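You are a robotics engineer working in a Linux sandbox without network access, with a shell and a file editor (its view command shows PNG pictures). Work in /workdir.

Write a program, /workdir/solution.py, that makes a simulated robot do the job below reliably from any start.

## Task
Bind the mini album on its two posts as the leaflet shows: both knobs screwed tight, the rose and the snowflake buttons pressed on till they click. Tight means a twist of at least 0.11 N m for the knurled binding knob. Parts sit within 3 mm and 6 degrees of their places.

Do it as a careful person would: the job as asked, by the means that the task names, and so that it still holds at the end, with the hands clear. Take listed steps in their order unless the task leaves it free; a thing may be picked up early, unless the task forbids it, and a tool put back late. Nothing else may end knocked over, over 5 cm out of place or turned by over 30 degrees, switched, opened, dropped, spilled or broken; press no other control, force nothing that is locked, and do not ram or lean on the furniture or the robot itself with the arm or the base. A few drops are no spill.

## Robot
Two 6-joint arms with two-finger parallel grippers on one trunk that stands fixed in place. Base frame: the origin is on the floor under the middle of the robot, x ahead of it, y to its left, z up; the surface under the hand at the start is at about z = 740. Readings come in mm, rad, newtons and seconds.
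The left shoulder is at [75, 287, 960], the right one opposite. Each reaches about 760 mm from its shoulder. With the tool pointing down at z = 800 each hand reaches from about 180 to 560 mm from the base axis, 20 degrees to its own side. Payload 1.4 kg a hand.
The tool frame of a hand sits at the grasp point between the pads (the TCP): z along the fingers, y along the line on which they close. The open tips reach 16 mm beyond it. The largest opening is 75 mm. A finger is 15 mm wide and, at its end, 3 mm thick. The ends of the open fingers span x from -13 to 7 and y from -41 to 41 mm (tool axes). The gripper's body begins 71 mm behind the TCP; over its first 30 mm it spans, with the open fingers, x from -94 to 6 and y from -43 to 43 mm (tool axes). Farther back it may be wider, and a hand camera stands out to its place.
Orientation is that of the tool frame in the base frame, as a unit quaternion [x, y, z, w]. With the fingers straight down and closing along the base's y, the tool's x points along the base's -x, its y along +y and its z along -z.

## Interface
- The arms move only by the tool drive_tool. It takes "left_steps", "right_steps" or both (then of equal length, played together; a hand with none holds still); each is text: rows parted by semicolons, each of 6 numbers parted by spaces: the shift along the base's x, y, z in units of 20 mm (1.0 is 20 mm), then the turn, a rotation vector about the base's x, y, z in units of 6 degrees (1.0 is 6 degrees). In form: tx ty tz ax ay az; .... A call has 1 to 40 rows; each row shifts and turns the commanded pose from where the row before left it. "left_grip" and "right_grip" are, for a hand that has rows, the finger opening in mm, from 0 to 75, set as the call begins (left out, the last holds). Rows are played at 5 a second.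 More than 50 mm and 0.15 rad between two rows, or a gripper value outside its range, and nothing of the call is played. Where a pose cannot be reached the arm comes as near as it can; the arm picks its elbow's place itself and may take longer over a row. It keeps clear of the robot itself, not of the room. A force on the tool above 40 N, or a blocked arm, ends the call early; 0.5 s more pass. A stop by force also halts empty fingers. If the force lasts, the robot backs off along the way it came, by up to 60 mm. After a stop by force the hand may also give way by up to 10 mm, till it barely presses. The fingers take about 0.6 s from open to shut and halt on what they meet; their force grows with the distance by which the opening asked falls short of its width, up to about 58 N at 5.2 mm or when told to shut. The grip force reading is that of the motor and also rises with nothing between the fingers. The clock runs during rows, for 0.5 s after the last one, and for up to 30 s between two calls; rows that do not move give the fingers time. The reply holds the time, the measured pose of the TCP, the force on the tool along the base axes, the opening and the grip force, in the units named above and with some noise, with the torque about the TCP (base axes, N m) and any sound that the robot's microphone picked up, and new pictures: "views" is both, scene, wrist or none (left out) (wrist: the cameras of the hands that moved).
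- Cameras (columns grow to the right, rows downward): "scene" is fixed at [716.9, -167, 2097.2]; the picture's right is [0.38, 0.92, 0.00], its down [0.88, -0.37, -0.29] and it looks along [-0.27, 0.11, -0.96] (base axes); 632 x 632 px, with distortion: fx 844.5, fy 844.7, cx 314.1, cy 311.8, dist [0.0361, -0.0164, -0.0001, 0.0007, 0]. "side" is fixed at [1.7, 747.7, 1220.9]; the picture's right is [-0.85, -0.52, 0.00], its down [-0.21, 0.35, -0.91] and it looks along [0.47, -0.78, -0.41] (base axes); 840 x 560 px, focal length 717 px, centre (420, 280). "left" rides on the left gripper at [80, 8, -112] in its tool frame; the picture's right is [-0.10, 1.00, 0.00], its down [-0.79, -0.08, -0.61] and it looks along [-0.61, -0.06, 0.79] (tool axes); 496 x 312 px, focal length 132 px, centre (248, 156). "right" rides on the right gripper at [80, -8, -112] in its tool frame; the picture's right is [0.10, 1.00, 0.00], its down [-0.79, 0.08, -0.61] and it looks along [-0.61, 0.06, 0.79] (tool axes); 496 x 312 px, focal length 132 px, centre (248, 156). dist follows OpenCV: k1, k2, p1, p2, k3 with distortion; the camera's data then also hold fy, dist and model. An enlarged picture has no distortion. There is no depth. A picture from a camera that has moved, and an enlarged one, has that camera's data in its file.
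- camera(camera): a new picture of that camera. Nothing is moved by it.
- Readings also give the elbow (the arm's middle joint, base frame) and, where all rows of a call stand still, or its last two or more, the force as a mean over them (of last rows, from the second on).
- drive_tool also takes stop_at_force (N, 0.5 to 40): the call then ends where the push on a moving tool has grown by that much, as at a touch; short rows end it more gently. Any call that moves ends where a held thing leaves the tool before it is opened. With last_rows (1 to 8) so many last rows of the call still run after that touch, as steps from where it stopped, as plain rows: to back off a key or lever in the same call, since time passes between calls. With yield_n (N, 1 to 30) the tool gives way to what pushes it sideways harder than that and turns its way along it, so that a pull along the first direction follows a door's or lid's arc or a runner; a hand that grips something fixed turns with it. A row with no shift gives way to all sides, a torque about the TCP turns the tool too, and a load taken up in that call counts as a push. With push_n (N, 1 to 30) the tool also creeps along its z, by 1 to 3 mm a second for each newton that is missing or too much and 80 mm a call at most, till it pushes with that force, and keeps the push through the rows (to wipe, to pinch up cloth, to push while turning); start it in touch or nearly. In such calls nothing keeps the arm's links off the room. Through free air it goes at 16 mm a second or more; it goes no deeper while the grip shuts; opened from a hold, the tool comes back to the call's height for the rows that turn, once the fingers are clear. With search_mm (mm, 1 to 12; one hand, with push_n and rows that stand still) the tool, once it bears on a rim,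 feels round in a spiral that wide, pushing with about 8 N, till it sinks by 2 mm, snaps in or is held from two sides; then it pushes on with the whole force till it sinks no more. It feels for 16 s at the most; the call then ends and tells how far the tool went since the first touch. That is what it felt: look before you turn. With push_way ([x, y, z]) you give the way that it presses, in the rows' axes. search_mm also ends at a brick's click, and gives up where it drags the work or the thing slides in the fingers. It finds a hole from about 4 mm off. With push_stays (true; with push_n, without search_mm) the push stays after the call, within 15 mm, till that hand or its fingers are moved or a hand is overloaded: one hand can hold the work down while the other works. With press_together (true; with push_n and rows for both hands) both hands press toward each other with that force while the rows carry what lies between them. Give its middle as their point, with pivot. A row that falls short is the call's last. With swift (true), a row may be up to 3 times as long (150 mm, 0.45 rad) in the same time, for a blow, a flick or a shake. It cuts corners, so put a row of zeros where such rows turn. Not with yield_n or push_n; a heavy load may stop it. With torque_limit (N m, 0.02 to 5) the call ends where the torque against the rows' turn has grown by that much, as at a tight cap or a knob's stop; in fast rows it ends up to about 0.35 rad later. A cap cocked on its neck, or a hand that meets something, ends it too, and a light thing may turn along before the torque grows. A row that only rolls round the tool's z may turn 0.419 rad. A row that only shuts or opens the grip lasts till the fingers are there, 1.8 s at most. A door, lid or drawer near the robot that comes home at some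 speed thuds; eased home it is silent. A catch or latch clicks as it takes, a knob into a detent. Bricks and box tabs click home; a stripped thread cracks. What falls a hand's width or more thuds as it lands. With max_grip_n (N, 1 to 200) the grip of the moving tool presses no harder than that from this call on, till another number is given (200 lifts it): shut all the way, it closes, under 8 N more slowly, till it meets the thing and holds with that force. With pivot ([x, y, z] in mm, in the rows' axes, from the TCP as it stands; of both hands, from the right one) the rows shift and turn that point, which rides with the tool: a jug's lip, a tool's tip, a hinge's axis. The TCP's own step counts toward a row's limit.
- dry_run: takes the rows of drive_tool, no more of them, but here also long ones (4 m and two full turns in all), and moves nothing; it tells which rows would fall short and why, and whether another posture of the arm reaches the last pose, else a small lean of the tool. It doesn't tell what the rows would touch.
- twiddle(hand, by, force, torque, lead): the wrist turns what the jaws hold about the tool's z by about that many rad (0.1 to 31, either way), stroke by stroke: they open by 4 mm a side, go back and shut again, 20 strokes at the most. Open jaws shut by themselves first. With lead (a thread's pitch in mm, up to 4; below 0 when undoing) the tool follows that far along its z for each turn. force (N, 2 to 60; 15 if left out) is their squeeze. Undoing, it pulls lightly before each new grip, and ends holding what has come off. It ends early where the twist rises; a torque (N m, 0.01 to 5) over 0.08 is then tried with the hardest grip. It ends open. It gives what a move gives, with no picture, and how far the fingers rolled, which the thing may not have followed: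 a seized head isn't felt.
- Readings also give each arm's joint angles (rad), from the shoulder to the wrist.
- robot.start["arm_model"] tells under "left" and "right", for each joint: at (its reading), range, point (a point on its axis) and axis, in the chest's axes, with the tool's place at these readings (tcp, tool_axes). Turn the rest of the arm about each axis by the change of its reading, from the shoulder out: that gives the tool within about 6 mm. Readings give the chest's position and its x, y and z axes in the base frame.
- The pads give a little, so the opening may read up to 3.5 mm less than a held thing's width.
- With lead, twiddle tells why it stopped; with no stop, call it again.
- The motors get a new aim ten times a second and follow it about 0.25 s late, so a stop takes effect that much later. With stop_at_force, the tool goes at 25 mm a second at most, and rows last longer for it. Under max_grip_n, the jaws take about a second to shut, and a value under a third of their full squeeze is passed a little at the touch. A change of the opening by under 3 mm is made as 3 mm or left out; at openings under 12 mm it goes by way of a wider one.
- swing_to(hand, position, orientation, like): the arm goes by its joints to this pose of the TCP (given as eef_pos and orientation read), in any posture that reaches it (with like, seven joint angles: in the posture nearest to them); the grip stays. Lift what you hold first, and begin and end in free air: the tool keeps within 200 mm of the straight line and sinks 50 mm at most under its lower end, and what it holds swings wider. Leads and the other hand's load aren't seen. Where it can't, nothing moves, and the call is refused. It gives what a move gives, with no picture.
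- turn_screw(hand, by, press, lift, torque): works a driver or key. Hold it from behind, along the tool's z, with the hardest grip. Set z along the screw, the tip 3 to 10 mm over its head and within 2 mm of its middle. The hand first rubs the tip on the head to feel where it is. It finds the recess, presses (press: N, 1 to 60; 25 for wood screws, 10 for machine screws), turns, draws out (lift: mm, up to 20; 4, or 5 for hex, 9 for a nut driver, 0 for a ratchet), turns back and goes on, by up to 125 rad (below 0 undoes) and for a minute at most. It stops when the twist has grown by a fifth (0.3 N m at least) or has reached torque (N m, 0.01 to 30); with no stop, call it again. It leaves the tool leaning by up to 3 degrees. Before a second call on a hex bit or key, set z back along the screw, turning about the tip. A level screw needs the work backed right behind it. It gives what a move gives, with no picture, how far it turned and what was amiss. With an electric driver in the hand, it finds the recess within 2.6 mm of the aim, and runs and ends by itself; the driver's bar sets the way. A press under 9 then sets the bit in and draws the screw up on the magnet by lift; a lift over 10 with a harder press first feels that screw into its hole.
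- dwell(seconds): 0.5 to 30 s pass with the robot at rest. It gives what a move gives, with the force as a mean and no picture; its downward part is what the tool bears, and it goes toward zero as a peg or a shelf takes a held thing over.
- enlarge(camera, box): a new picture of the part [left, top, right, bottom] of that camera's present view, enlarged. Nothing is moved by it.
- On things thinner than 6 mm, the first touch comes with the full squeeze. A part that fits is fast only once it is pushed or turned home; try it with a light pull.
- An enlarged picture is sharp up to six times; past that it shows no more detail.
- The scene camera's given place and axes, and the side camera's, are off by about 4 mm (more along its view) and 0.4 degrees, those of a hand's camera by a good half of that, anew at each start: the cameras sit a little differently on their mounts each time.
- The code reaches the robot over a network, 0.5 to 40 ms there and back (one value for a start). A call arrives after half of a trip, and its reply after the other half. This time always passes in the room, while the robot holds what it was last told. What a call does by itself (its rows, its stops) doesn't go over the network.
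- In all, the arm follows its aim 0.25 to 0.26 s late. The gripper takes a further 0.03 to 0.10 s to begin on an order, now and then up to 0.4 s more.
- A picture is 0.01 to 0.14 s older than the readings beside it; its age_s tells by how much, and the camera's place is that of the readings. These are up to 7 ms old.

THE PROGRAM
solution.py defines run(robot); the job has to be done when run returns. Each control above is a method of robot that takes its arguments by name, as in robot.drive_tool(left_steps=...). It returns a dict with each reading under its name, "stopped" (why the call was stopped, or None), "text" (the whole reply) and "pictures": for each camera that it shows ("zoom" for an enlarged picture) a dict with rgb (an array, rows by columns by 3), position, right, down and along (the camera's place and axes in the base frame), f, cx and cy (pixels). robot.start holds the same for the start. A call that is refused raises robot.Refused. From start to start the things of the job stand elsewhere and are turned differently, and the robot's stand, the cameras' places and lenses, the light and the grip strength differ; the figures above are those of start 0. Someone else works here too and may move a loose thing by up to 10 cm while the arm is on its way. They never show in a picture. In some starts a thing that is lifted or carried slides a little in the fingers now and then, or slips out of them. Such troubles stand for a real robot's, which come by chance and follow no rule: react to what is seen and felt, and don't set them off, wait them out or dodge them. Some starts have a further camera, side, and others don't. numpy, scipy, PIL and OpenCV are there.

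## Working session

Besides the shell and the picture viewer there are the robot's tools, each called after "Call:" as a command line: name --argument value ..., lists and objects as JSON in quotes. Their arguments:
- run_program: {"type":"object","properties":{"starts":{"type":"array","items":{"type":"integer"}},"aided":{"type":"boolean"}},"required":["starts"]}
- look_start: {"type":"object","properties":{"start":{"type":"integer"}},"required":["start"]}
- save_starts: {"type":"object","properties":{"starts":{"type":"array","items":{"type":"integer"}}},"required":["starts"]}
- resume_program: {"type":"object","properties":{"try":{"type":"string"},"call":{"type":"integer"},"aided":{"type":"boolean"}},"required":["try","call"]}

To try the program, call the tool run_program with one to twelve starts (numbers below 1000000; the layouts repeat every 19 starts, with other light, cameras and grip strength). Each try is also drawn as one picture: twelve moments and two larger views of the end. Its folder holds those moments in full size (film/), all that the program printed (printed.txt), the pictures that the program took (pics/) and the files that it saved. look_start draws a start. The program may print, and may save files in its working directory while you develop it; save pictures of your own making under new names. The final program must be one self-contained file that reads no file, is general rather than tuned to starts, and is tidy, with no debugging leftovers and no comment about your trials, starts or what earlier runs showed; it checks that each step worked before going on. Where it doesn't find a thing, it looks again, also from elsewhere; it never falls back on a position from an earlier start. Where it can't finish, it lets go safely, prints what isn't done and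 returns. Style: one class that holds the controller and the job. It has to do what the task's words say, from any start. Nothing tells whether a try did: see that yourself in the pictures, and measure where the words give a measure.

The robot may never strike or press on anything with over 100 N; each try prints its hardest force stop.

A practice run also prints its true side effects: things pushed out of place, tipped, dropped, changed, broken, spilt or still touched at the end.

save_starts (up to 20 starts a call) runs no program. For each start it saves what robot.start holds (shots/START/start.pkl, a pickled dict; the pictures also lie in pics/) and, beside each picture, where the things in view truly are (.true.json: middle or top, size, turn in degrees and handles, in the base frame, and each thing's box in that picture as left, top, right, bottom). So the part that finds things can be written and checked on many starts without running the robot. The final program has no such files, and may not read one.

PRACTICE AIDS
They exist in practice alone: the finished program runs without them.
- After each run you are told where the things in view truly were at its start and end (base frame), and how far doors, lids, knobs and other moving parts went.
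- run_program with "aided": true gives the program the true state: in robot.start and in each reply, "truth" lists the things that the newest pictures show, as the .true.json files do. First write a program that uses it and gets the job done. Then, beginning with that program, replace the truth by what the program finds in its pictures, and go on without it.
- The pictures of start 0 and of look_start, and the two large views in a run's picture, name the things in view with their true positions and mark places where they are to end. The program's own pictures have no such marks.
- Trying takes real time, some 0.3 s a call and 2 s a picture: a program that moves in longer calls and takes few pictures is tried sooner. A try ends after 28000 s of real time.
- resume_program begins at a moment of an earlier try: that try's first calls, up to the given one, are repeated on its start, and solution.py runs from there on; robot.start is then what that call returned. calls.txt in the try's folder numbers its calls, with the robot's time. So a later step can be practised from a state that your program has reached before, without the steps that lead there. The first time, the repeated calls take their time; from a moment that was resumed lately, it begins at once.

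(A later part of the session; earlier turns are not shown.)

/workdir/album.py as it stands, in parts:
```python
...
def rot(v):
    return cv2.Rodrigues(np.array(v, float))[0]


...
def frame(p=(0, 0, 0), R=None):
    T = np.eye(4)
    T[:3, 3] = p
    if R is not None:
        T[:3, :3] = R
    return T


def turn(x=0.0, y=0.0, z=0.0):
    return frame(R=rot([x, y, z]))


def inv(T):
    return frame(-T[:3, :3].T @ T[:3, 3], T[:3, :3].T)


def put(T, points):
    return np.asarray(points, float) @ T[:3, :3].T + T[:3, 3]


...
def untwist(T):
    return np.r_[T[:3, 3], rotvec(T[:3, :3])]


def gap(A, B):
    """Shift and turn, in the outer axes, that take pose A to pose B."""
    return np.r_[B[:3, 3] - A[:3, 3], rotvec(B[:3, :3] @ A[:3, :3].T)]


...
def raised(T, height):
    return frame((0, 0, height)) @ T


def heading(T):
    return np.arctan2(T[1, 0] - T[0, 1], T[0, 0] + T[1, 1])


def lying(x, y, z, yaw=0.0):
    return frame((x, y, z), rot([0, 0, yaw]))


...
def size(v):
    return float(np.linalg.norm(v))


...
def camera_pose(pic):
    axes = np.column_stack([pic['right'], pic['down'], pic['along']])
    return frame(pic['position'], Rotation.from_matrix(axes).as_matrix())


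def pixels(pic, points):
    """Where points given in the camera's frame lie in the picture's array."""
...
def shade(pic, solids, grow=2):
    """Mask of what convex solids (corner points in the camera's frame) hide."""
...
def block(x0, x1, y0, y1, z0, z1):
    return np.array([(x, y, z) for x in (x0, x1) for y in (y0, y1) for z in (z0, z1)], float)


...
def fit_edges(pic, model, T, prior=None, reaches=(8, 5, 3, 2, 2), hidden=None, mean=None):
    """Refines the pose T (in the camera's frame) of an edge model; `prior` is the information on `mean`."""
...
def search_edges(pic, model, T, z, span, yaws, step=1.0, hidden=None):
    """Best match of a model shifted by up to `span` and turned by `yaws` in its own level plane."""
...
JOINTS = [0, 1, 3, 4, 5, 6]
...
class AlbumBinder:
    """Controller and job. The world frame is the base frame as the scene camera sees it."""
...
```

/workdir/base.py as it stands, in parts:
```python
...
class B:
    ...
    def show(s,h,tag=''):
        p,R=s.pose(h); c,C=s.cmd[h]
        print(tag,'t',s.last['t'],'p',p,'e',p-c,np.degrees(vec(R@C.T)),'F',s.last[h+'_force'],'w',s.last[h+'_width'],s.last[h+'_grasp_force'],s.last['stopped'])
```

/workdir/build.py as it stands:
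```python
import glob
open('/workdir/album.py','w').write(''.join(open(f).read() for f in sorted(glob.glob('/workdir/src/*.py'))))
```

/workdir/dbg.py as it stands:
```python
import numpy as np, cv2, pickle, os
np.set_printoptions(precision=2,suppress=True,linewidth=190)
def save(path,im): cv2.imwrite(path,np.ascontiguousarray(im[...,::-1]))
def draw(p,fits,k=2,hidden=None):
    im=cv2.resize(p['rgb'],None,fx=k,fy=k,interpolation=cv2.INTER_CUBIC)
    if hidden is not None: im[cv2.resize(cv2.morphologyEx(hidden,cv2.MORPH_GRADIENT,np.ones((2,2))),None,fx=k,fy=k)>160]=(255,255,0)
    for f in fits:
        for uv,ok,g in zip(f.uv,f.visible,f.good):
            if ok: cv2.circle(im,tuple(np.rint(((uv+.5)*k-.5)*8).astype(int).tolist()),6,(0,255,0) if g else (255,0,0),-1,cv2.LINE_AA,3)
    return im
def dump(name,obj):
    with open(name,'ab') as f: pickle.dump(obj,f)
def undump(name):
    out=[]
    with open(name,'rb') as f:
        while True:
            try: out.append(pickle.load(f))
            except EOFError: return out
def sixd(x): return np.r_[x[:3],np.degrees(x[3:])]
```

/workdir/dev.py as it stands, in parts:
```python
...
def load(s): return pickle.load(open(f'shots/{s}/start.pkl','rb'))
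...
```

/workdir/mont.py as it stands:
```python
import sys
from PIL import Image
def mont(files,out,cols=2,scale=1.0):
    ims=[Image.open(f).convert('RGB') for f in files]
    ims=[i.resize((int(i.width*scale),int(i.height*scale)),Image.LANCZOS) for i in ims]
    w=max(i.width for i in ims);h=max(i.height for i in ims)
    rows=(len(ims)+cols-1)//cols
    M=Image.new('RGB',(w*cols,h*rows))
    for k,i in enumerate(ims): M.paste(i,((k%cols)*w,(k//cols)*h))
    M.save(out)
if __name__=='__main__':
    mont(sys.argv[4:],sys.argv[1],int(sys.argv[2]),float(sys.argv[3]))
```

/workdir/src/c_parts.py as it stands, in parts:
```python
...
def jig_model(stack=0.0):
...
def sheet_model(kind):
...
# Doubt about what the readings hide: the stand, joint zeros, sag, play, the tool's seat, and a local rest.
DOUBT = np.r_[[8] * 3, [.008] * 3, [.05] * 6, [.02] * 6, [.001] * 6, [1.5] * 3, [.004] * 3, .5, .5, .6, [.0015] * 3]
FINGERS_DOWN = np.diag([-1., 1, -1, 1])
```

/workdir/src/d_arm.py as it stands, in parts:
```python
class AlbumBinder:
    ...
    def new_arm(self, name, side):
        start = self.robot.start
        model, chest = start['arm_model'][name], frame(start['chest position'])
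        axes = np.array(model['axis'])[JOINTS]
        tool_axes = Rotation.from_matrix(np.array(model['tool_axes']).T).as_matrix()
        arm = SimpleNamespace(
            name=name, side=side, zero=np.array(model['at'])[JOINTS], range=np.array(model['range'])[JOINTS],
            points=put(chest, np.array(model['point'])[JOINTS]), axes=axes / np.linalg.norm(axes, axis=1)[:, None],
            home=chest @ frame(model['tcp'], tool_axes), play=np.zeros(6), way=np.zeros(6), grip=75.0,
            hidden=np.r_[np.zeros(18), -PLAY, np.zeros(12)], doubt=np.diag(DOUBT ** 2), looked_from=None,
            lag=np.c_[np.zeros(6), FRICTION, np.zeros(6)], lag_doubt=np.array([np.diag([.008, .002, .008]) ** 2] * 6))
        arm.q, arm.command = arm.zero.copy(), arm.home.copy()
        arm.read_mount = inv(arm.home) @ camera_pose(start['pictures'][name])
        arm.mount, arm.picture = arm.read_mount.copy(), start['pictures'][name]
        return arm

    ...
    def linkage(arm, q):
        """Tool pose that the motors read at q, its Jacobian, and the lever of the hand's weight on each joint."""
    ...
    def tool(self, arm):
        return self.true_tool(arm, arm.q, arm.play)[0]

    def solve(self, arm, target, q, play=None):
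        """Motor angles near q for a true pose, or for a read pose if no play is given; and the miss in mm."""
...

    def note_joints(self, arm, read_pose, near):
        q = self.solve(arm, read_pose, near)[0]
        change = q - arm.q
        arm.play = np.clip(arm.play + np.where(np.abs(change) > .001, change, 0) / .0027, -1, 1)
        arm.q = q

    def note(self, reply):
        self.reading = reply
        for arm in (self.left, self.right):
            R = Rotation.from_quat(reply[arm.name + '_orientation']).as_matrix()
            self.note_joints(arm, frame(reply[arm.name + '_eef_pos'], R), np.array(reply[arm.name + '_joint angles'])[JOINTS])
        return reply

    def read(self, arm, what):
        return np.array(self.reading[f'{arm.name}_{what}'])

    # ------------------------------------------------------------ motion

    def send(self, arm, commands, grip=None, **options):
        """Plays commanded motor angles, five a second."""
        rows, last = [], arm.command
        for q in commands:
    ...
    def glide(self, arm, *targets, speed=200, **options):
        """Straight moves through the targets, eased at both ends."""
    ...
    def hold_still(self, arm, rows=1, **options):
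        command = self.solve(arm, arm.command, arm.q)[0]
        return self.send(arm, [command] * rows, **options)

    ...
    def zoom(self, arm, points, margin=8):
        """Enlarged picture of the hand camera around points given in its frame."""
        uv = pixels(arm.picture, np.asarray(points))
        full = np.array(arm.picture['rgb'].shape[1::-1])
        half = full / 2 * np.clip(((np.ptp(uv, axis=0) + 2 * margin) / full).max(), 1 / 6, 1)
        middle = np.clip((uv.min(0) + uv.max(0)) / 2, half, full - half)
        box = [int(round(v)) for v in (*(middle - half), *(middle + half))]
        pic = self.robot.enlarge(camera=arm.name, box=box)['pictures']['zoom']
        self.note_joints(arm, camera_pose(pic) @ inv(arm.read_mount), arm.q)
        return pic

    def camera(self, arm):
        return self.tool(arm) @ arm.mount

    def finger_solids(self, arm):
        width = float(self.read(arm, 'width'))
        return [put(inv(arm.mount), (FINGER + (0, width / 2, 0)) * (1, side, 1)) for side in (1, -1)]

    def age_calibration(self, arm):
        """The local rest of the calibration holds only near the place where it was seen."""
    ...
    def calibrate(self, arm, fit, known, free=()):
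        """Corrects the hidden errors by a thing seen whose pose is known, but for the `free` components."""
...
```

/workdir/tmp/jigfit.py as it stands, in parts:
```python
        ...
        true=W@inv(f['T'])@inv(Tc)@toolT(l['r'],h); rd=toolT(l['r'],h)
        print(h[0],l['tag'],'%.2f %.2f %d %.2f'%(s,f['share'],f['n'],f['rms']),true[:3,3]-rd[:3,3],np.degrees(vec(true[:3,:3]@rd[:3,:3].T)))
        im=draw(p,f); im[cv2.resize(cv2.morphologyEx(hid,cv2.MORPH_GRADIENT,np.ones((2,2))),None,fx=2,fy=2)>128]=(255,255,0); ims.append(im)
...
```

```bash
cd /workdir && grep -v "^left_\|^right_\|^t:" runs/008_start0/printed.txt | head -48 | cut -c1-150; ls runs/008_start0; python mont.py tmp/m1.png 2 0.9 runs/008_start0/d00{3,5,6,8}*.png runs/008_start0/d01{1,2}*.png
```

```text
cal t=13.1 err [-0.6  -3.35  2.28 -0.33 -0.   -0.19] F [-2.9  2.7  0.4] w 75.0 0.1 
jig left 0.94 426 [-6.83 -2.46 -1.76  1.25  3.12 -7.2 ]
cal t=15.5 err [ 17.48 -15.55  -8.58  -3.26  -4.49   0.  ] F [1.4 0.8 0.1] w 75.0 0.0 
jig left 0.35 153 [-25.09  27.93 -15.18   4.74  -2.76  -0.44]
cal t=18.5 err [ 1.79 -3.53  5.93 -0.4  -0.84 -0.37] F [ 1.7 -1.7 -0.1] w 75.0 0.1 
jig left 0.85 395 [ 2.89 -1.54 -0.15  0.05  0.09  0.05]
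hover t=22.7 err [ 3.25 -0.15 -1.58  0.36 -0.44  0.01] F [-0.5 -0.8  1.1] w 72.0 0.2 
purple 0.57 0.63 143 [ 3.61  8.95 -3.34  0.07  0.44  0.28]
hover t=24.4 err [-0.91 -0.07 -0.05  0.03 -0.09 -0.22] F [-0.5  0.   0.9] w 72.0 0.1 
purple 0.67 0.76 175 [ 1.05 -0.65 -0.58  0.72 -0.29 -0.01]
down t=26.7 err [-2.    0.67  0.78  0.05  0.11  0.06] F [ 1.2 -0.3  0.6] w 64.0 0.0 
shut t=28.8 err [-2.46  0.63 -1.28  0.21  0.27  0.04] F [0.  1.6 1.6] w 49.1 16.9 
up t=31.2 err [-1.97  0.62 -2.08  0.3   0.35  0.09] F [-0.6  0.  -0.8] w 49.1 16.4 
held 0.54 0.74 134 [-2.46  0.4   0.01  0.21 -0.08 -0.06]
over t=35.8 err [-27.77  18.47 -24.72   1.3    1.64   0.16] F [ 4.5 -3.3 -0.5] w 49.1 16.5 
jig left 0.03 6 [-1.46 -0.82 -0.06 -0.92 -1.97 -1.62]
  land [-13.25   7.11   7.68  -1.79  -2.58   0.11] [  3.75  -5.85 -30.09  -0.67   1.97   2.79]
  land [-19.56  14.55  -5.5   -0.44  -0.4    0.27] [-1.35 -1.56  8.8   1.46 -1.91  1.01]
  land [-19.78  15.42  -8.01  -0.35  -0.33   0.26] [-2.25 -3.53 22.38 -7.46 -1.7  -0.33]
  land [-19.9   15.19  -7.99  -0.19  -0.14   0.39] [ -1.62  25.63 -37.02  27.32  -0.77   2.38]
  land [-19.61  13.85  -5.21  -0.37  -0.48   0.29] [ 0.32  3.48 -2.57  6.9   0.28  2.66]
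jig left 0.17 34 [ 2.14 -3.1   2.62 -5.8   4.14 -2.15]
held 0.69 123 [ 0.02  0.2   0.03  0.03  0.58 -0.1 ]
rel [-17.85  13.52  44.92  -0.47  -0.7    0.33]
  land [-16.37  11.71   0.94  -0.88  -1.36  -0.12] [  0.36  12.77 -44.25  23.74   0.46  -4.93]
  land [-18.35  13.63  -6.41  -0.37  -0.67   0.16] [ -0.12  13.49 -17.9   10.4    1.62  -0.46]
  land [-17.94  13.16  -1.05  -1.07  -1.45   0.22] [ -0.47 -46.31  83.   -49.16   0.06   0.77]
  land [-19.74  14.68  -6.75  -0.62  -0.72   0.33] [-1.19  8.79 -7.51  6.89 -1.16  1.28]
  land [-21.42  14.84  -8.62  -0.45  -0.4    0.27] [ 0.17  5.04  6.97  1.33 -1.83  1.84]
jig left 0.32 74 [  6.19  -5.36 -10.06   0.25   1.64   4.15]
held 0.68 120 [ 0.03  0.21  0.07 -0.02  0.54 -0.1 ]
rel [-20.05  14.09  41.12  -0.53  -0.66   0.36]
insert t=61.9 err [-18.11  12.96  -2.24  -0.93  -0.87   0.4 ] F [-4.5  2.1 -0.7] w 49.1 16.3 
held 0.62 110 [-0.05  0.47 -0.04  0.54 -1.07 -0.03]
insert t=65.6 err [ 1.01 -0.58 38.79 -4.85 -6.4   0.01] F [-6.7  4.7  9.5] w 49.2 16.2 
held 0.70 126 [ 0.77  0.24 -1.49  1.07 -1.32 -0.38]
open t=67.0 err [-5.93  6.11  9.3  -2.31 -3.64  0.08] F [2.5 0.2 1.3] w 60.2 0.5 
jig left 0.16 69 [ -0.51   1.52   8.89   4.04 -10.56   0.77]
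cal t=77.8 err [-2.01  0.19 -5.27 -0.4   0.7   0.37] F [-2.9 -2.7 -0.6] w 75.0 0.1 
jig right 0.84 359 [ -7.29 -13.43  -1.5   -1.15   3.27   0.33]
cal t=80.3 err [-2.83 -2.02 -2.96 -0.5   0.71  0.2 ] F [ 0.6 -0.9  0.5] w 75.0 0.1 
jig right 0.83 273 [ 0.64 -0.35 -0.54 -0.2   0.51  0.3 ]
cal t=83.5 err [ 0.35  0.19  0.21 -0.16 -0.28 -0.04] F [0.9 0.6 0.4] w 75.0 0.0 
jig right 0.68 312 [-0.19 -0.45 -0.75  0.22  0.06 -0.11]
hover t=86.5 err [-0.74 -1.28 -2.8  -0.29  0.4  -0.34] F [-0.6 -0.6  0.7] w 38.0 0.1 
spacer 0.61 1.00 150 [ 2.16  5.51 -1.67 -0.47  0.42 -0.39]
hover t=88.3 err [-0.27  0.21 -0.68 -0.03  0.25 -0.2 ] F [ 0.2 -0.4  1.3] w 38.0 0.1 
spacer 0.60 0.99 148 [ 0.21 -0.63  0.91 -0.25  0.16 -0.17]
calls.txt
d001_jig.png
d002_jig.png
d003_jig.png
d004_purple.png
d005_purple.png
d006_held.png
d007_jig.png
d008_jig.png
d009_held.png
d010_jig.png
d011_held.png
d012_ins.png
d013_ins.png
d014_jig.png
d015_jig.png
d016_jig.png
d017_jig.png
d018_spacer.png
d019_spacer.png
d020_held.png
d021_jig.png
d022_jig.png
d023_held.png
d024_jig.png
d025_held.png
d026_ins.png
d027_ins.png
d028_jig.png
film
film.png
log.pkl
pics
printed.txt
solution.py
```

View /workdir/tmp/m1.png

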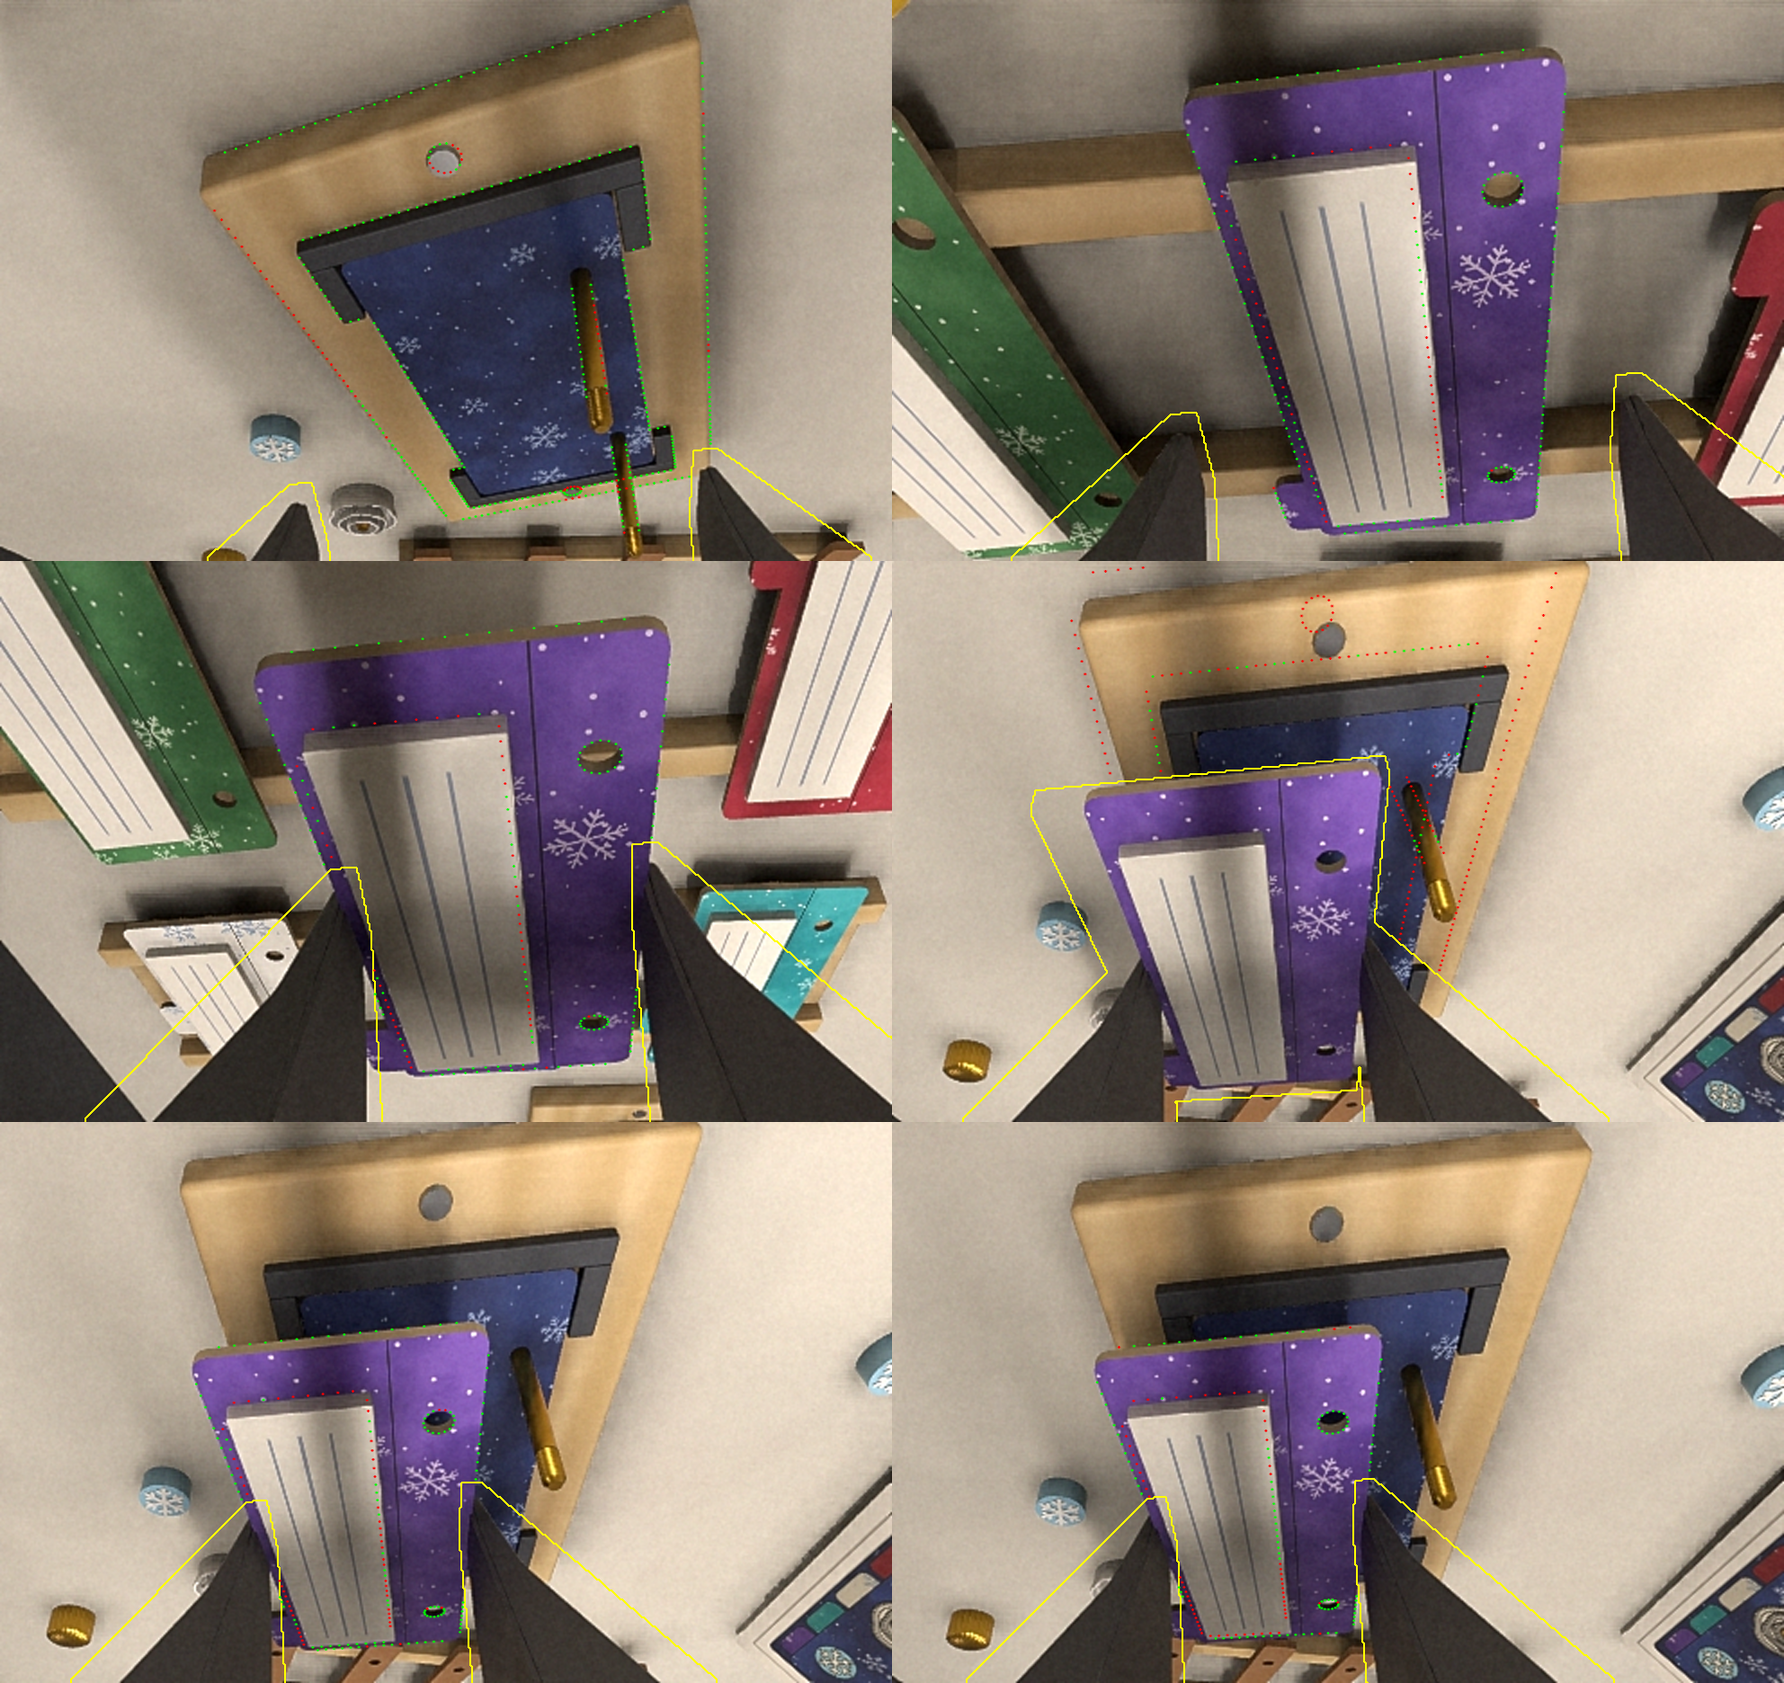

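```bash
cd /workdir && cat > tmp/t1.py <<'E'
import sys; sys.path.insert(0,'.')
from album import *; from dbg import *; import dev
for s in range(0,19,3):
    st=dev.load(s); b=AlbumBinder(SimpleNamespace(start=st))
    for a in (b.left,b.right):
        rd=frame(st[a.name+'_eef_pos'],Rotation.from_quat(st[a.name+'_orientation']).as_matrix())
        print(s,a.name,sixd(gap(a.home,rd)),sixd(untwist(a.read_mount)),(np.array(st[a.name+'_joint angles'])[JOINTS]-a.zero)*1e3)
for r in('008_start0','008_start3'):
  L=undump(f'runs/{r}/log.pkl')
  for i in (13,27): print(L[i]['arm'].hidden.reshape(6,6)*np.array([[1,1,1,1e3,1e3,1e3],[1e3]*6,[1e3]*6,[1e3]*6,[1,1,1,1e3,1e3,1e3],[1,1,1,1e3,1e3,1e3]])); print((L[i]['arm'].lag*1e3).T)
E
python tmp/t1.py; grep -v "^left_\|^right_\|^t:" runs/008_start3/printed.txt | head -40 | cut -c1-150
```

```text
0 left [-0.1  -0.4  -0.3  -0.11 -0.01  0.02] [  79.04    7.17 -112.26  -28.43  -31.51   91.76] [-0.42 -0.93 -0.02 -0.02  0.59 -0.85]
0 right [-0.1  -0.2  -0.3   0.02  0.01 -0.04] [  80.12   -8.86 -112.82  -30.52  -27.85   81.08] [-0.25 -0.09  0.76  0.81  0.88  0.54]
3 left [-0.2  -0.3  -0.1   0.03 -0.05 -0.06] [  79.82    6.95 -112.42  -28.42  -31.42   91.79] [-0.58 -1.09 -0.46 -0.1  -0.53 -0.69]
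3 right [ 0.   -0.1   0.1  -0.06  0.03  0.04] [  80.9    -8.33 -112.84  -30.54  -27.77   81.12] [ 1.1  -0.02 -0.27  0.45  0.45  0.34]
6 left [-0.2   0.2  -0.1  -0.01  0.06 -0.04] [  79.6     7.43 -112.07  -28.49  -31.37   91.86] [-0.86  0.02  1.24  0.43 -0.22 -0.45]
6 right [-0.3   0.2  -0.2  -0.03  0.02 -0.02] [  80.61   -7.84 -112.68  -30.65  -27.74   81.18] [-0.61  0.2   0.6   0.89 -0.42  0.66]
9 left [ 0.1   0.1   0.2  -0.05 -0.   -0.02] [  79.28    8.62 -112.39  -28.49  -31.37   91.72] [ 0.17  0.18 -1.36  0.79 -0.56 -0.18]
9 right [ 0.3   0.    0.2  -0.06 -0.05  0.04] [  78.49   -7.16 -112.97  -30.62  -27.73   81.04] [ 0.69 -0.04  0.   -0.26  0.28 -0.08]
12 left [ 0.2  -0.1   0.1   0.01 -0.02  0.03] [  79.12    7.32 -112.31  -28.37  -31.36   91.83] [ 0.72  1.18  0.57  0.64  0.71 -0.94]
12 right [ 0.   -0.2   0.2   0.02 -0.05  0.07] [  79.76   -8.47 -112.71  -30.49  -27.73   81.15] [-0.48  0.06  0.68 -0.15  0.24 -0.77]
15 left [-0.1  -0.1   0.1  -0.01  0.06 -0.02] [  79.2     8.26 -112.56  -28.5   -31.32   91.76] [ 0.81 -0.26 -1.03  0.43 -0.13 -0.53]
15 right [-0.2  -0.1  -0.1   0.05 -0.   -0.08] [  78.44   -8.13 -113.1   -30.62  -27.68   81.11] [-0.36 -0.46  0.5  -0.07  0.68  0.02]
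18 left [-0.2  -0.1  -0.1   0.09  0.02 -0.07] [  79.99    8.11 -111.99  -28.39  -31.34   91.8 ] [ 0.04 -0.18 -1.18  0.05 -0.05 -0.07]
18 right [ 0.2  -0.2  -0.3  -0.07  0.07  0.08] [  79.03   -7.07 -112.37  -30.52  -27.67   81.14] [ 0.04  0.34 -0.14  0.68 -0.16 -0.42]
[[-22.81   4.09  -3.6    0.18 -11.57   0.34]
 [-13.19   6.36 -31.7  -52.72  27.62 108.54]
 [  0.   -13.24  -0.96   1.77  -0.14   0.  ]
 [ -3.27  -1.91  -1.2   -0.38  -0.11  -0.16]
 [ -0.97  -1.13   0.42  -2.21  -1.41  -0.44]
 [ -0.    -0.    -0.     0.    -0.01  -0.  ]]
[[ 1.07  0.35  0.34 -0.83  0.14  3.94]
 [ 4.44 11.95  8.54  9.67  7.67  5.97]
 [ 0.    5.1  -0.54  1.48  0.23 -0.  ]]
[[-11.     5.9   -8.87  -6.83  -5.01   0.  ]
 [  0.01 -27.56 -15.87 -37.57  -0.28   6.26]
 [  0.   -15.71  -5.5   -3.09  -0.77   0.  ]
 [ -3.71  -1.24  -1.11  -0.33  -1.48  -0.65]
 [ -0.28   0.64   0.71   0.84   0.86  -0.12]
 [  0.5    0.39   0.46   0.31  -0.28  -0.18]]
[[ 0.23  6.06 -1.11 -2.24 -1.02  1.18]
 [ 5.47 13.15  7.67  9.03  7.86  8.29]
 [ 0.   10.73  0.48  0.05  0.37  0.  ]]
[[ 23.52  12.44 -10.36   1.85  -6.53   0.01]
 [ -0.31 -43.26 -20.35 115.65   1.71  66.32]
 [  0.   -24.13 -30.37 -16.12  -1.57  -0.  ]
 [ -3.17  -1.64  -1.66  -0.27  -0.88  -0.93]
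 [  1.88  -0.89  -2.07   1.33  -2.48  -0.29]
 [  0.23  -0.38   0.31  -0.59   0.27   0.63]]
[[-2.26  7.42 -4.62  2.21 -1.44 -2.13]
 [ 5.89 13.17  7.85  5.02  7.63  7.89]
 [ 0.    6.89  1.7  -1.37  0.16 -0.  ]]
[[  3.72   4.07  -0.    -1.22 -11.7    0.31]
 [ 12.17   8.03  -9.45  11.76  54.01 -22.12]
 [  0.    -3.05 -12.41  -7.6    1.15  -0.  ]
 [ -2.7   -0.16  -1.98  -0.71  -1.71  -0.8 ]
 [  0.43  -0.14  -0.22   2.86  -0.1   -0.13]
 [ -0.27   0.23   0.36   0.23   0.5    0.31]]
[[-0.34  2.01  2.13 -0.92 -1.44 -1.25]
 [ 5.36 13.6   8.74  6.45  8.82  9.17]
 [ 0.    3.1   4.77 -1.25  0.3   0.  ]]
cal t=12.7 err [-0.99 -2.36 -2.8   0.23  0.08 -0.2 ] F [-2.9  1.7 -0.3] w 75.1 0.1 
jig left 0.30 118 [  3.62 -23.55   1.55  -0.27  -8.33  -3.72]
cal t=15.2 err [ 0.85 -1.61 -0.93 -0.17  0.08  0.25] F [-2.9  2.1  0.1] w 75.1 0.0 
jig left 0.86 343 [ -2.62 -36.62   2.15  -3.69  -3.72  -3.88]
cal t=18.3 err [-0.68 -1.5  -4.17 -0.13 -0.06  0.09] F [-0.7 -0.5 -0.3] w 75.1 0.1 
jig left 0.70 307 [ 4.39 -0.34  3.59 -0.11 -2.55  0.72]
hover t=22.0 err [-1.78 -1.56 -3.16  0.13  0.29 -0.29] F [-0.6 -0.7  1.7] w 71.9 0.1 
purple 0.69 0.80 183 [ 2.95  8.24  2.39  0.95  6.65 -0.17]
hover t=23.8 err [-0.64 -1.82 -0.96 -0.06  0.05  0.05] F [-2.2 -1.3  1.8] w 71.9 0.1 
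purple 0.69 0.59 136 [ 0.13 -1.37  0.46 -0.28 -0.78 -0.24]
down t=25.9 err [-0.77  1.15 -0.13  0.14 -0.02  0.13] F [-1.1 -1.4  2.5] w 63.8 0.1 
shut t=28.1 err [ 1.42  1.15 -0.45  0.12 -0.54 -0.02] F [-0.2  0.2  2.9] w 49.3 17.6 
up t=30.5 err [-1.11  0.05 -2.24 -0.13  0.4   0.07] F [-0.2 -0.6 -1.7] w 49.3 16.5 
held 0.48 0.61 114 [ 1.25 -3.05 -1.52 -1.11 -0.89 -0.35]
over t=34.3 err [-0.4   1.3  -0.17  0.07  0.06  0.13] F [ 1.3 -1.4  0.3] w 49.3 16.9 
jig left 0.84 190 [-0.38 -1.29 -1.8   0.72 -0.51  0.09]
  land [ 1.17  0.51  0.32 -0.07 -0.15  0.19] [-2.13 -0.85  0.38 -2.55  0.96  0.97]
  land [ 0.33  0.73 -1.34  0.11 -0.03 -0.08] [-1.02  1.99  1.94 -2.4   1.23 -2.83]
  land [-0.16  0.23 -1.13 -0.05  0.14 -0.1 ] [-0.96  1.93  1.24 -1.26 -2.66 -2.22]
jig left 0.84 173 [ 0.77  0.5  -0.89  0.7  -0.33  0.1 ]
held 0.69 123 [0.1  0.21 0.11 0.11 0.27 0.18]
rel [-0.82 -0.17 47.06  0.02  0.24 -0.  ]
  land [ 0.08  0.2   1.2  -0.   -0.04  0.07] [-0.29 -2.56 -0.36  2.11  0.57  0.84]
jig left 0.84 176 [-0.13 -0.1  -0.7   0.52 -0.25  0.08]
held 0.68 121 [0.05 0.24 0.14 0.1  0.31 0.06]
rel [ 0.54  0.35 49.24  0.15  0.12  0.14]
insert t=45.7 err [ 1.74  0.05  4.36 -0.05 -0.19  0.  ] F [ 0.3 -0.5  2.9] w 49.3 16.9 
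held 0.71 125 [ 0.13  0.35 -0.02 -0.4  -0.07  0.23]
insert t=48.7 err [ 3.38 -0.6  24.71 -0.47 -0.86 -0.23] F [-0.9  0.6 10.1] w 49.3 16.3 
held 0.77 133 [-0.24  3.2   3.39 -0.5  -6.3   0.22]
open t=49.8 err [ 0.22  1.03  1.27  0.29  0.14 -0.26] F [1.1 0.3 1.2] w 60.3 0.1 
jig left 0.71 329 [0.97 0.06 1.1  0.24 1.3  0.15]
cal t=60.5 err [-0.99 -0.34 -2.9  -0.32  0.61  0.52] F [-2.1 -2.2  0.4] w 75.1 0.0 
jig right 0.71 294 [-6.36  5.85  2.52  3.2   2.11 -1.63]
cal t=62.8 err [-2.15 -2.52 -2.59 -0.35  0.46  0.14] F [ 0.3 -0.2  0.6] w 75.1 0.0 
jig right 0.82 269 [-1.44  0.14 -0.17  0.09 -0.44  0.18]
cal t=65.7 err [ 2.33 -0.87 -1.73  0.1  -0.4  -0.34] F [ 2.4  1.2 -0.6] w 75.1 0.1 
jig right 0.49 221 [ 3.25 -1.48  1.84  0.17  0.07 -0.45]
hover t=69.1 err [ 0.53 -0.44 -1.18 -0.05  0.25 -0.1 ] F [0.7 1.1 0.8] w 38.0 0.0 
spacer 0.60 0.96 144 [ 5.29 -0.19 -0.73 -0.82 -0.72  0.11]
```

```bash
cd /workdir && sed -n 52,60p runs/008_start0/calls.txt | cut -c1-400; python tmp/hid2.py | grep -A7 "jtpg"
```

```text
52 95.3 s enlarge
53 98.2 s drive_tool
54 98.3 s enlarge
55 100.6 s drive_tool
56 102.8 s drive_tool
57 105.0 s drive_tool
58 105.0 s enlarge
59 107.4 s drive_tool
60 109.6 s drive_tool
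left jtpg 192 [0.37 0.46 0.76 0.07 0.07 0.05]
[[-18.71   8.01  -0.3   13.55  -7.3    1.26]
 [ -5.04   5.94 -26.13 -79.18  21.99  54.84]
 [  0.08  -5.09   1.66  -3.24   0.06 -63.61]
 [  0.     1.75 -31.22 -14.39 -17.56  -0.04]
 [ -2.6   -1.51  -1.32  -0.56  -1.27  -0.2 ]
 [ -0.    -0.     0.    -0.     0.    -0.  ]]
left jtlg 200 [0.49 0.44 0.74 0.07 0.07 0.05]
--
right jtpg 134 [0.24 0.3  0.63 0.09 0.06 0.05]
[[ -9.76   5.37  -3.97  -9.43   3.57   1.68]
 [ -0.65 -24.71  -1.04 -64.34   7.8   10.63]
 [ -0.85   2.73   1.64  -5.15   0.69  -2.68]
 [ -0.   -11.41 -10.89 -13.72 -52.56  -0.01]
 [ -2.7   -1.38  -1.    -0.07  -1.09  -0.38]
 [  0.     0.     0.    -0.    -0.     0.  ]]
right jtlg 175 [0.36 0.44 0.66 0.1  0.07 0.05]
```

```bash
cd /workdir && cat > tmp/t2.py <<'E'
import sys; sys.path.insert(0,'.')
from album import *; from dbg import *; import dev
st=dev.load(0); b=AlbumBinder(SimpleNamespace(start=st)); a=b.left
def L(q3):
    v=rot(a.axes[2]*(q3-a.zero[2]))@(a.points[3]-a.points[2])+a.points[2]-a.points[1]; return size(v)
print([(round(q,2),round(L(q),1)) for q in np.arange(0,1.2,.1)])
for r in('008_start0','008_start3'):
  for l in undump(f'runs/{r}/log.pkl')[:24]:
    if l['tag']=='jig': print(r,l['arm'].name,l['arm'].q,l['arm'].play)
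E
python tmp/t2.py
```

```text
[(np.float64(0.0), 512.5), (np.float64(0.1), 514.9), (np.float64(0.2), 516.1), (np.float64(0.3), 516.0), (np.float64(0.4), 514.6), (np.float64(0.5), 511.9), (np.float64(0.6), 507.9), (np.float64(0.7), 502.6), (np.float64(0.8), 496.1), (np.float64(0.9), 488.4), (np.float64(1.0), 479.4), (np.float64(1.1), 469.3)]
008_start0 left [ 0.64  0.94  0.95  1.09  1.36 -0.92] [ 0.53  1.   -1.   -1.    1.    1.  ]
008_start0 left [ 0.68  1.36  0.26  1.51  1.54 -0.75] [ 0.46  1.   -1.    1.    1.    1.  ]
008_start0 left [ 0.51  1.13  0.7   1.18  1.04 -1.31] [-1.    0.51 -1.   -1.   -1.   -1.  ]
008_start0 left [ 0.65  1.33  0.41  1.3   1.26 -1.01] [ 1.   1.  -1.  -0.4  1.   1. ]
008_start0 left [ 0.64  1.3   0.43  1.27  1.25 -1.01] [-1.  1. -1.  1. -1. -1.]
008_start0 left [ 0.64  1.25  0.53  1.2   1.25 -1.01] [-1.    1.   -1.    0.58 -0.28 -0.44]
008_start0 left [ 0.64  1.3   0.32  1.37  1.25 -1.02] [ 1.    1.   -1.    1.   -0.41 -0.07]
008_start0 right [ 0.45  0.72  1.38  0.95  1.34 -1.11] [ 1.   -0.85  1.   -1.    1.    1.  ]
008_start0 right [ 0.52  0.74  1.4   1.08  1.57 -1.32] [ 1.   -0.91  1.    0.23  1.   -0.52]
008_start0 right [ 0.32  0.75  1.43  0.75  1.11 -1.02] [-0.39 -0.93  1.   -1.   -0.45  1.  ]
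008_start0 right [ 0.46  1.05  0.86  1.13  1.26 -1.1 ] [ 1.   -1.    1.   -1.    0.09 -0.56]
008_start0 right [ 0.46  1.05  0.9   1.1   1.26 -1.09] [ 1.   -1.    1.   -1.   -0.49  1.  ]
008_start0 right [ 0.46  1.05  0.91  1.1   1.26 -1.1 ] [ 1.   -1.    1.   -1.   -0.44  1.  ]
008_start3 left [ 0.61  0.64  1.5   0.86  1.36 -0.95] [ 1.    1.   -1.    0.18  1.    1.  ]
008_start3 left [ 0.68  0.75  1.38  1.01  1.57 -0.63] [ 1.  1. -1.  1.  1.  1.]
008_start3 left [ 0.53  0.7   1.55  0.63  1.06 -1.24] [-0.16  0.3  -1.    0.38 -1.   -0.59]
008_start3 left [ 0.69  0.82  1.29  0.73  1.32 -0.92] [ 1.  1. -1.  1.  1.  1.]
008_start3 left [ 0.68  0.83  1.31  0.69  1.31 -0.92] [-0.46  1.   -1.   -0.12 -0.4  -0.25]
008_start3 left [ 0.68  0.83  1.3   0.7   1.31 -0.92] [-0.61  1.   -1.    1.   -0.61 -1.  ]
008_start3 left [ 0.69  0.8   1.26  0.77  1.31 -0.91] [ 1.    0.84 -1.    1.   -1.    1.  ]
008_start3 right [ 0.61  0.63  1.5   0.86  1.36 -0.95] [ 1.   -0.39  0.38 -1.    1.    1.  ]
008_start3 right [ 0.7   0.66  1.55  0.94  1.51 -1.1 ] [ 1.   -0.03  1.    1.    1.    0.66]
008_start3 right [ 0.48  0.6   1.71  0.47  1.11 -0.81] [ 0.74 -1.    1.   -0.55 -0.45  1.  ]
008_start3 right [ 0.6   0.89  1.16  0.89  1.22 -0.9 ] [ 1.   -0.41  0.52  1.    1.    1.  ]
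008_start3 right [ 0.6   0.92  1.16  0.87  1.22 -0.9 ] [ 1.    0.25  1.   -0.44 -1.    0.31]
008_start3 right [ 0.6   0.92  1.15  0.88  1.21 -0.91] [ 1.   -0.88  1.   -1.   -1.    1.  ]
```

```bash
cd /workdir && cat > tmp/t3.py <<'E'
import sys; sys.path.insert(0,'.')
from album import *; from dbg import *; import dev
st=dev.load(0); b=AlbumBinder(SimpleNamespace(start=st))
for l in pickle.load(open('runs/004_start0/log.pkl','rb')):
    if l['pic'] and l['h']=='right':
        a=b.right; r=l['r']; rd=frame(r[a.name+'_eef_pos'],Rotation.from_quat(r[a.name+'_orientation']).as_matrix())
        print(l['tag'],sixd(untwist(inv(rd)@camera_pose(l['pic'])@inv(a.read_mount))))
L=undump('runs/008_start0/log.pkl'); print(sixd(untwist(L[-1]['arm'].read_mount)),sixd(untwist(b.right.read_mount)))
E
python tmp/t3.py; cat runs/008_start0/pics/000_right.json; cat shots/0/pics/000_right.json
```

```text
pose [ 0.86  1.89  0.27 -0.04  0.08 -0.04]
pose [ 0.63  1.88  0.08 -0.06  0.15 -0.15]
pose [ 0.06  1.59 -0.23 -0.09  0.13  0.02]
pose [ 0.21  1.27 -0.14 -0.08  0.19 -0.04]
pose [ 0.25  1.49 -0.2   0.01  0.11  0.04]
pose [ 0.63  1.64 -0.32 -0.04  0.26 -0.02]
pose [ 1.43  1.49 -0.01 -0.06  0.16 -0.05]
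pose [-0.01  1.24 -0.21  0.02  0.23 -0.13]
pose [ 0.47  1.52 -0.12  0.03  0.2   0.02]
pose [ 0.28  1.36 -0.35  0.    0.18 -0.02]
base [ 0.1   1.78 -0.23 -0.03  0.19  0.04]
tri [ 0.34  1.45 -0.09 -0.02  0.16 -0.12]
tri [ 0.35  1.55  0.05 -0.09  0.25 -0.03]
tri [ 0.34  1.66 -0.5   0.06  0.17 -0.01]
tri [ 0.52  1.35 -0.35  0.    0.17  0.  ]
tri [ 0.36  1.89 -0.31  0.    0.15 -0.07]
tri [-0.14  1.62 -0.11 -0.07  0.1  -0.05]
tri [ 0.56  1.53  0.   -0.02  0.11 -0.06]
tri [ 0.17  1.39 -0.21 -0.04  0.21 -0.04]
tri [ 0.25  1.66 -0.35 -0.03  0.19 -0.07]
tri [ 0.16  1.6  -0.56  0.01  0.11 -0.08]
[  80.12   -8.86 -112.82  -30.52  -27.85   81.08] [  80.12   -8.86 -112.82  -30.52  -27.85   81.08]
{"position": [257.3, -212.8, 1078.2], "right": [-0.0996, 0.995, 0.0044], "down": [0.7911, 0.0764, 0.607], "along": [0.6035, 0.0639, -0.7947], "f": 132.2, "cx": 248.0, "cy": 156.0, "age_s": 0.028}{"position": [257.3, -212.8, 1078.2], "right": [-0.0996, 0.995, 0.0044], "down": [0.7911, 0.0764, 0.607], "along": [0.6035, 0.0639, -0.7947], "f": 132.2, "cx": 248.0, "cy": 156.0, "age_s": 0.028}
```

```bash
cd /workdir && python - <<'E'
import re
s=open('src/d_arm.py').read()
a=s.index("    def note_joints("); b=s.index("    def read(self")
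s=s[:a]+'''    def note(self, reply):
        """Takes in a reply: the motor angles that best suit both the joint and the pose readings."""
        self.reading = reply
        weight = np.array([5, 5, 5, 1000, 1000, 1000.])
        for arm in (self.left, self.right):
            q = self.read(arm, 'joint angles')[JOINTS]
            T, J, _ = self.linkage(arm, q)
            pose = frame(self.read(arm, 'eef_pos'), Rotation.from_quat(self.read(arm, 'orientation')).as_matrix())
            J = J * weight[:, None]
            q += np.linalg.solve(J.T @ J + 1e6 * np.eye(6), J.T @ (weight * gap(T, pose)))
            arm.play = np.clip(arm.play + np.where(np.abs(q - arm.q) > .001, q - arm.q, 0) / .0027, -1, 1)
            arm.q = q
        return reply

'''+s[b:]
s=s.replace('''        arm.read_mount = inv(arm.home) @ camera_pose(start['pictures'][name])
        arm.mount, arm.picture = arm.read_mount.copy(), start['pictures'][name]
''','''        arm.picture = start['pictures'][name]
        arm.mount = inv(arm.home) @ camera_pose(arm.picture)
''')
s=s.replace('''        pic = self.robot.enlarge(camera=arm.name, box=box)['pictures']['zoom']
        self.note_joints(arm, camera_pose(pic) @ inv(arm.read_mount), arm.q)
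        return pic
''','''        return self.robot.enlarge(camera=arm.name, box=box)['pictures']['zoom']
''')
s=s.replace('''    def note(self, reply):''','''    def reaches(self, arm, *poses):
        q = np.array([np.arctan2(300 - arm.side * poses[0][1, 3], poses[0][0, 3] - 60), .8, 1.3, .9, 1.4, -1.])
        for T in poses:
            q, miss = self.solve(arm, T, q, np.zeros(6))
            if miss > .5 or q[2] < ELBOW_LIMIT:
                return False
        return True

    def note(self, reply):''')
open('src/d_arm.py','w').write(s)
s=open('src/c_parts.py').read()
s=s.replace("[8] * 3, [.008] * 3","[15] * 3, [.008] * 3").replace("FINGERS_DOWN =","ELBOW_LIMIT = .6\nFINGERS_DOWN =")
open('src/c_parts.py','w').write(s)
E
python build.py
cat > devbase.py <<'E'
from album import *
from dbg import *
import copy
rad=np.radians
JIG={0:(490,-50),1:(540,-100),2:(490,50),3:(440,0),4:(440,0),5:(440,0),6:(440,-100),7:(540,0),8:(440,50),9:(440,50),10:(440,-100),11:(490,-50),12:(440,0),13:(490,50),14:(440,-100),15:(490,50),16:(440,-50),17:(490,50),18:(440,0)}
START=int(os.getcwd().split('start')[-1]) if 'start' in os.getcwd() else 0
def grasp(side,alpha,beta=0):
    return turn(y=-beta)@turn(x=-alpha*side)@turn(z=-side*np.pi/2)@FINGERS_DOWN@frame((0,0,-12))
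class Dev(AlbumBinder):
    n=0
    def rec(s,tag,arm,pic,fits=(),hidden=None,**kw):
        s.n+=1; save(f'd{s.n:03d}_{tag}.png',draw(pic,fits,hidden=hidden))
        a=copy.copy(arm); a.picture=None
        dump('log.pkl',dict(tag=tag,arm=copy.deepcopy(a),pic=pic,fits=fits,hidden=hidden,tool=s.tool(arm),width=float(s.read(arm,'width')),**kw))
    def show(s,arm,tag,T=None):
        print(tag,'t=%.1f'%s.reading['t'],'err',sixd(gap(T,s.tool(arm))) if T is not None else '','F',s.read(arm,'force'),'w',s.read(arm,'width'),s.read(arm,'grasp_force'),s.reading['stopped'] or '',flush=True)
    def look_jig(s,arm,first=False,solids=(),pts=None,stack=0):
        s.age_calibration(arm); M=jig_model(stack)
        T=inv(s.camera(arm))@s.jig
        pic=s.zoom(arm,put(T,block(-50,50,-80,80,0,0)) if pts is None else pts,25 if first else 6); T0=T
        hid=shade(pic,s.finger_solids(arm)+list(solids))
        if first:
            fs=[]
            for dz in(0,-8,8):
              for tx,ty in((0,0),(5,0),(-5,0),(0,5),(0,-5)):
                T1=inv(arm.mount)@turn(rad(tx),rad(ty))@arm.mount@T@frame((0,0,dz))
                fs.append(search_edges(pic,M,T1,2,40,rad(np.arange(-9,9.1,3)),step=2,hidden=hid))
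            fs=[fit_edges(pic,M,T1,hidden=hid,reaches=(10,8,5,3,2,2)) for _,T1 in sorted(fs,key=lambda x:-x[0])[:3]]
            f=max(fs,key=lambda f:f.count)
        else: f=fit_edges(pic,M,T,hidden=hid,reaches=(10,8,5,3,2,2))
        print('jig',arm.name,'%.2f %d'%(f.share,f.count),sixd(untwist(inv(T0)@f.T)))
        if f.share>.55: s.calibrate(arm,f,s.jig)
        s.rec('jig',arm,pic,[f],hid,known=s.jig); return pic
    def lean(s,a,P,al,hs):
        for b in range(0,50,2):
            G=grasp(a.side,rad(al),rad(b))
            if s.reaches(a,*[raised(P,h)@G for h in hs]): return G
        return G
    def park(s,a): s.glide(a,frame((230,330*a.side,930))@grasp(a.side,rad(15)),grip=75)
    def calib(s,a,n=5):
        for i,(dx,dy,dz,al,yaw) in enumerate([(-20,30,75,20,0),(-45,40,70,0,15),(0,30,62,30,-15),(-10,0,70,10,-5),(-10,0,110,25,20)][:n]):
            P=s.jig@lying(dx,dy*a.side,dz,rad(yaw)*a.side); T=P@s.lean(a,P,al,[0]); s.glide(a,T); s.show(a,'cal',T); s.look_jig(a,i<3)
    def look_sheet(s,a,kind,P,margin=14):
        M=sheet_model(kind); s.age_calibration(a)
        pic=s.zoom(a,put(inv(s.camera(a))@P,block(-32,25,-55,55,0,0)),margin); T0=inv(s.camera(a))@P; hid=shade(pic,s.finger_solids(a))
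        sc,T1=search_edges(pic,M,T0,2,18,rad(np.arange(-6,6.1,2)),hidden=hid)
        f=fit_edges(pic,M,T1,hidden=hid); print(kind,'%.2f %.2f %d'%(sc,f.share,f.count),sixd(untwist(inv(T0)@f.T)))
        if f.share>.5: s.calibrate(a,f,P,(0,1,5))
        W=s.camera(a)@f.T; Q=lying(*W[:2,3],752,heading(W)); s.rec(kind,a,pic,[f],hid,P=Q,known=P); return Q
    def truth(s,word): return sorted([t for t in s.robot.start['truth'] if word in t['name']],key=lambda t:t['centre'][0])
    def sheet(s,t): return lying(*t['centre'][:2],752,rad(t['yaw']+90))@frame((3.5 if 'page' in t['name'] else 0,0,0))
E
cat > solution.py <<'E'
import sys; sys.path.insert(0,'/workdir')
from devbase import *
class X(Dev):
    def job(s):
        s.jig=lying(*JIG[START%19],752); L,R=s.left,s.right
        for a in (L,R): s.park(a)
        for a in (L,R):
            s.calib(a)
            for w in(75,40):
                s.hold_still(a,3,grip=w); s.rec('finger',a,s.zoom(a,put(inv(a.mount),block(-10,5,-w/2-8,w/2+8,-15,18)),3))
            s.hold_still(a,1,grip=75)
            for kind in(('white','cover','teal','red','purple','green') if a is L else('spacer',)):
                for t in s.truth(kind)[::2]:
                    P=s.sheet(t)
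                    for h,al in((55,10),(25,25)):
                        T=raised(P,h)@s.lean(a,P,al,[h]); s.glide(a,*([raised(T,20)] if h>30 else []),T); s.look_sheet(a,kind,P,14 if h>30 else 8)
                    s.glide(a,raised(T,45))
            if a is R:
                for t in s.truth('knob')+s.truth('rose')+s.truth('button'):
                    c=t['centre']; az=np.arctan2(c[1]+300,c[0]-60); P=lying(c[0],c[1],745,az+np.pi/2)
                    for al in range(15,50,5):
                        T=raised(P,35)@grasp(-1,rad(al))
                        if s.reaches(a,T,raised(T,50)) and c[0]<JIG[START%19][0]+110:
                            s.glide(a,raised(s.tool(a),50),raised(T,50),T); s.rec(t['name'].split()[-1],a,s.zoom(a,put(inv(s.camera(a))@P,block(-25,25,-25,25,0,0)),3),known=c); break
                s.glide(a,raised(s.tool(a),60))
            elif 'side' in s.robot.start['pictures']:
                sp=s.robot.start['pictures']['side']; c=put(s.jig,(-90,40,70)); y=c-sp['position']; y/=size(y); z=np.array([0,0,-1.]); z-=y*(y@z); z/=size(z)
                for sg in(1,-1):
                    T=frame(c,np.column_stack([np.cross(sg*y,z),sg*y,z]))
                    if s.reaches(a,T):
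                        s.glide(a,raised(s.tool(a),40),T,grip=0); uv=pixels(sp,put(inv(camera_pose(sp)),c))
                        s.look_jig(a)
                        for k in(70,140): s.rec('side',a,s.robot.enlarge(camera='side',box=[int(v) for v in(uv[0]-k,uv[1]-k*2/3,uv[0]+k,uv[1]+k*2/3)])['pictures']['zoom'])
                        break
            s.park(a)
def run(robot): X(robot).job()
E
```

```text
(no output)
```

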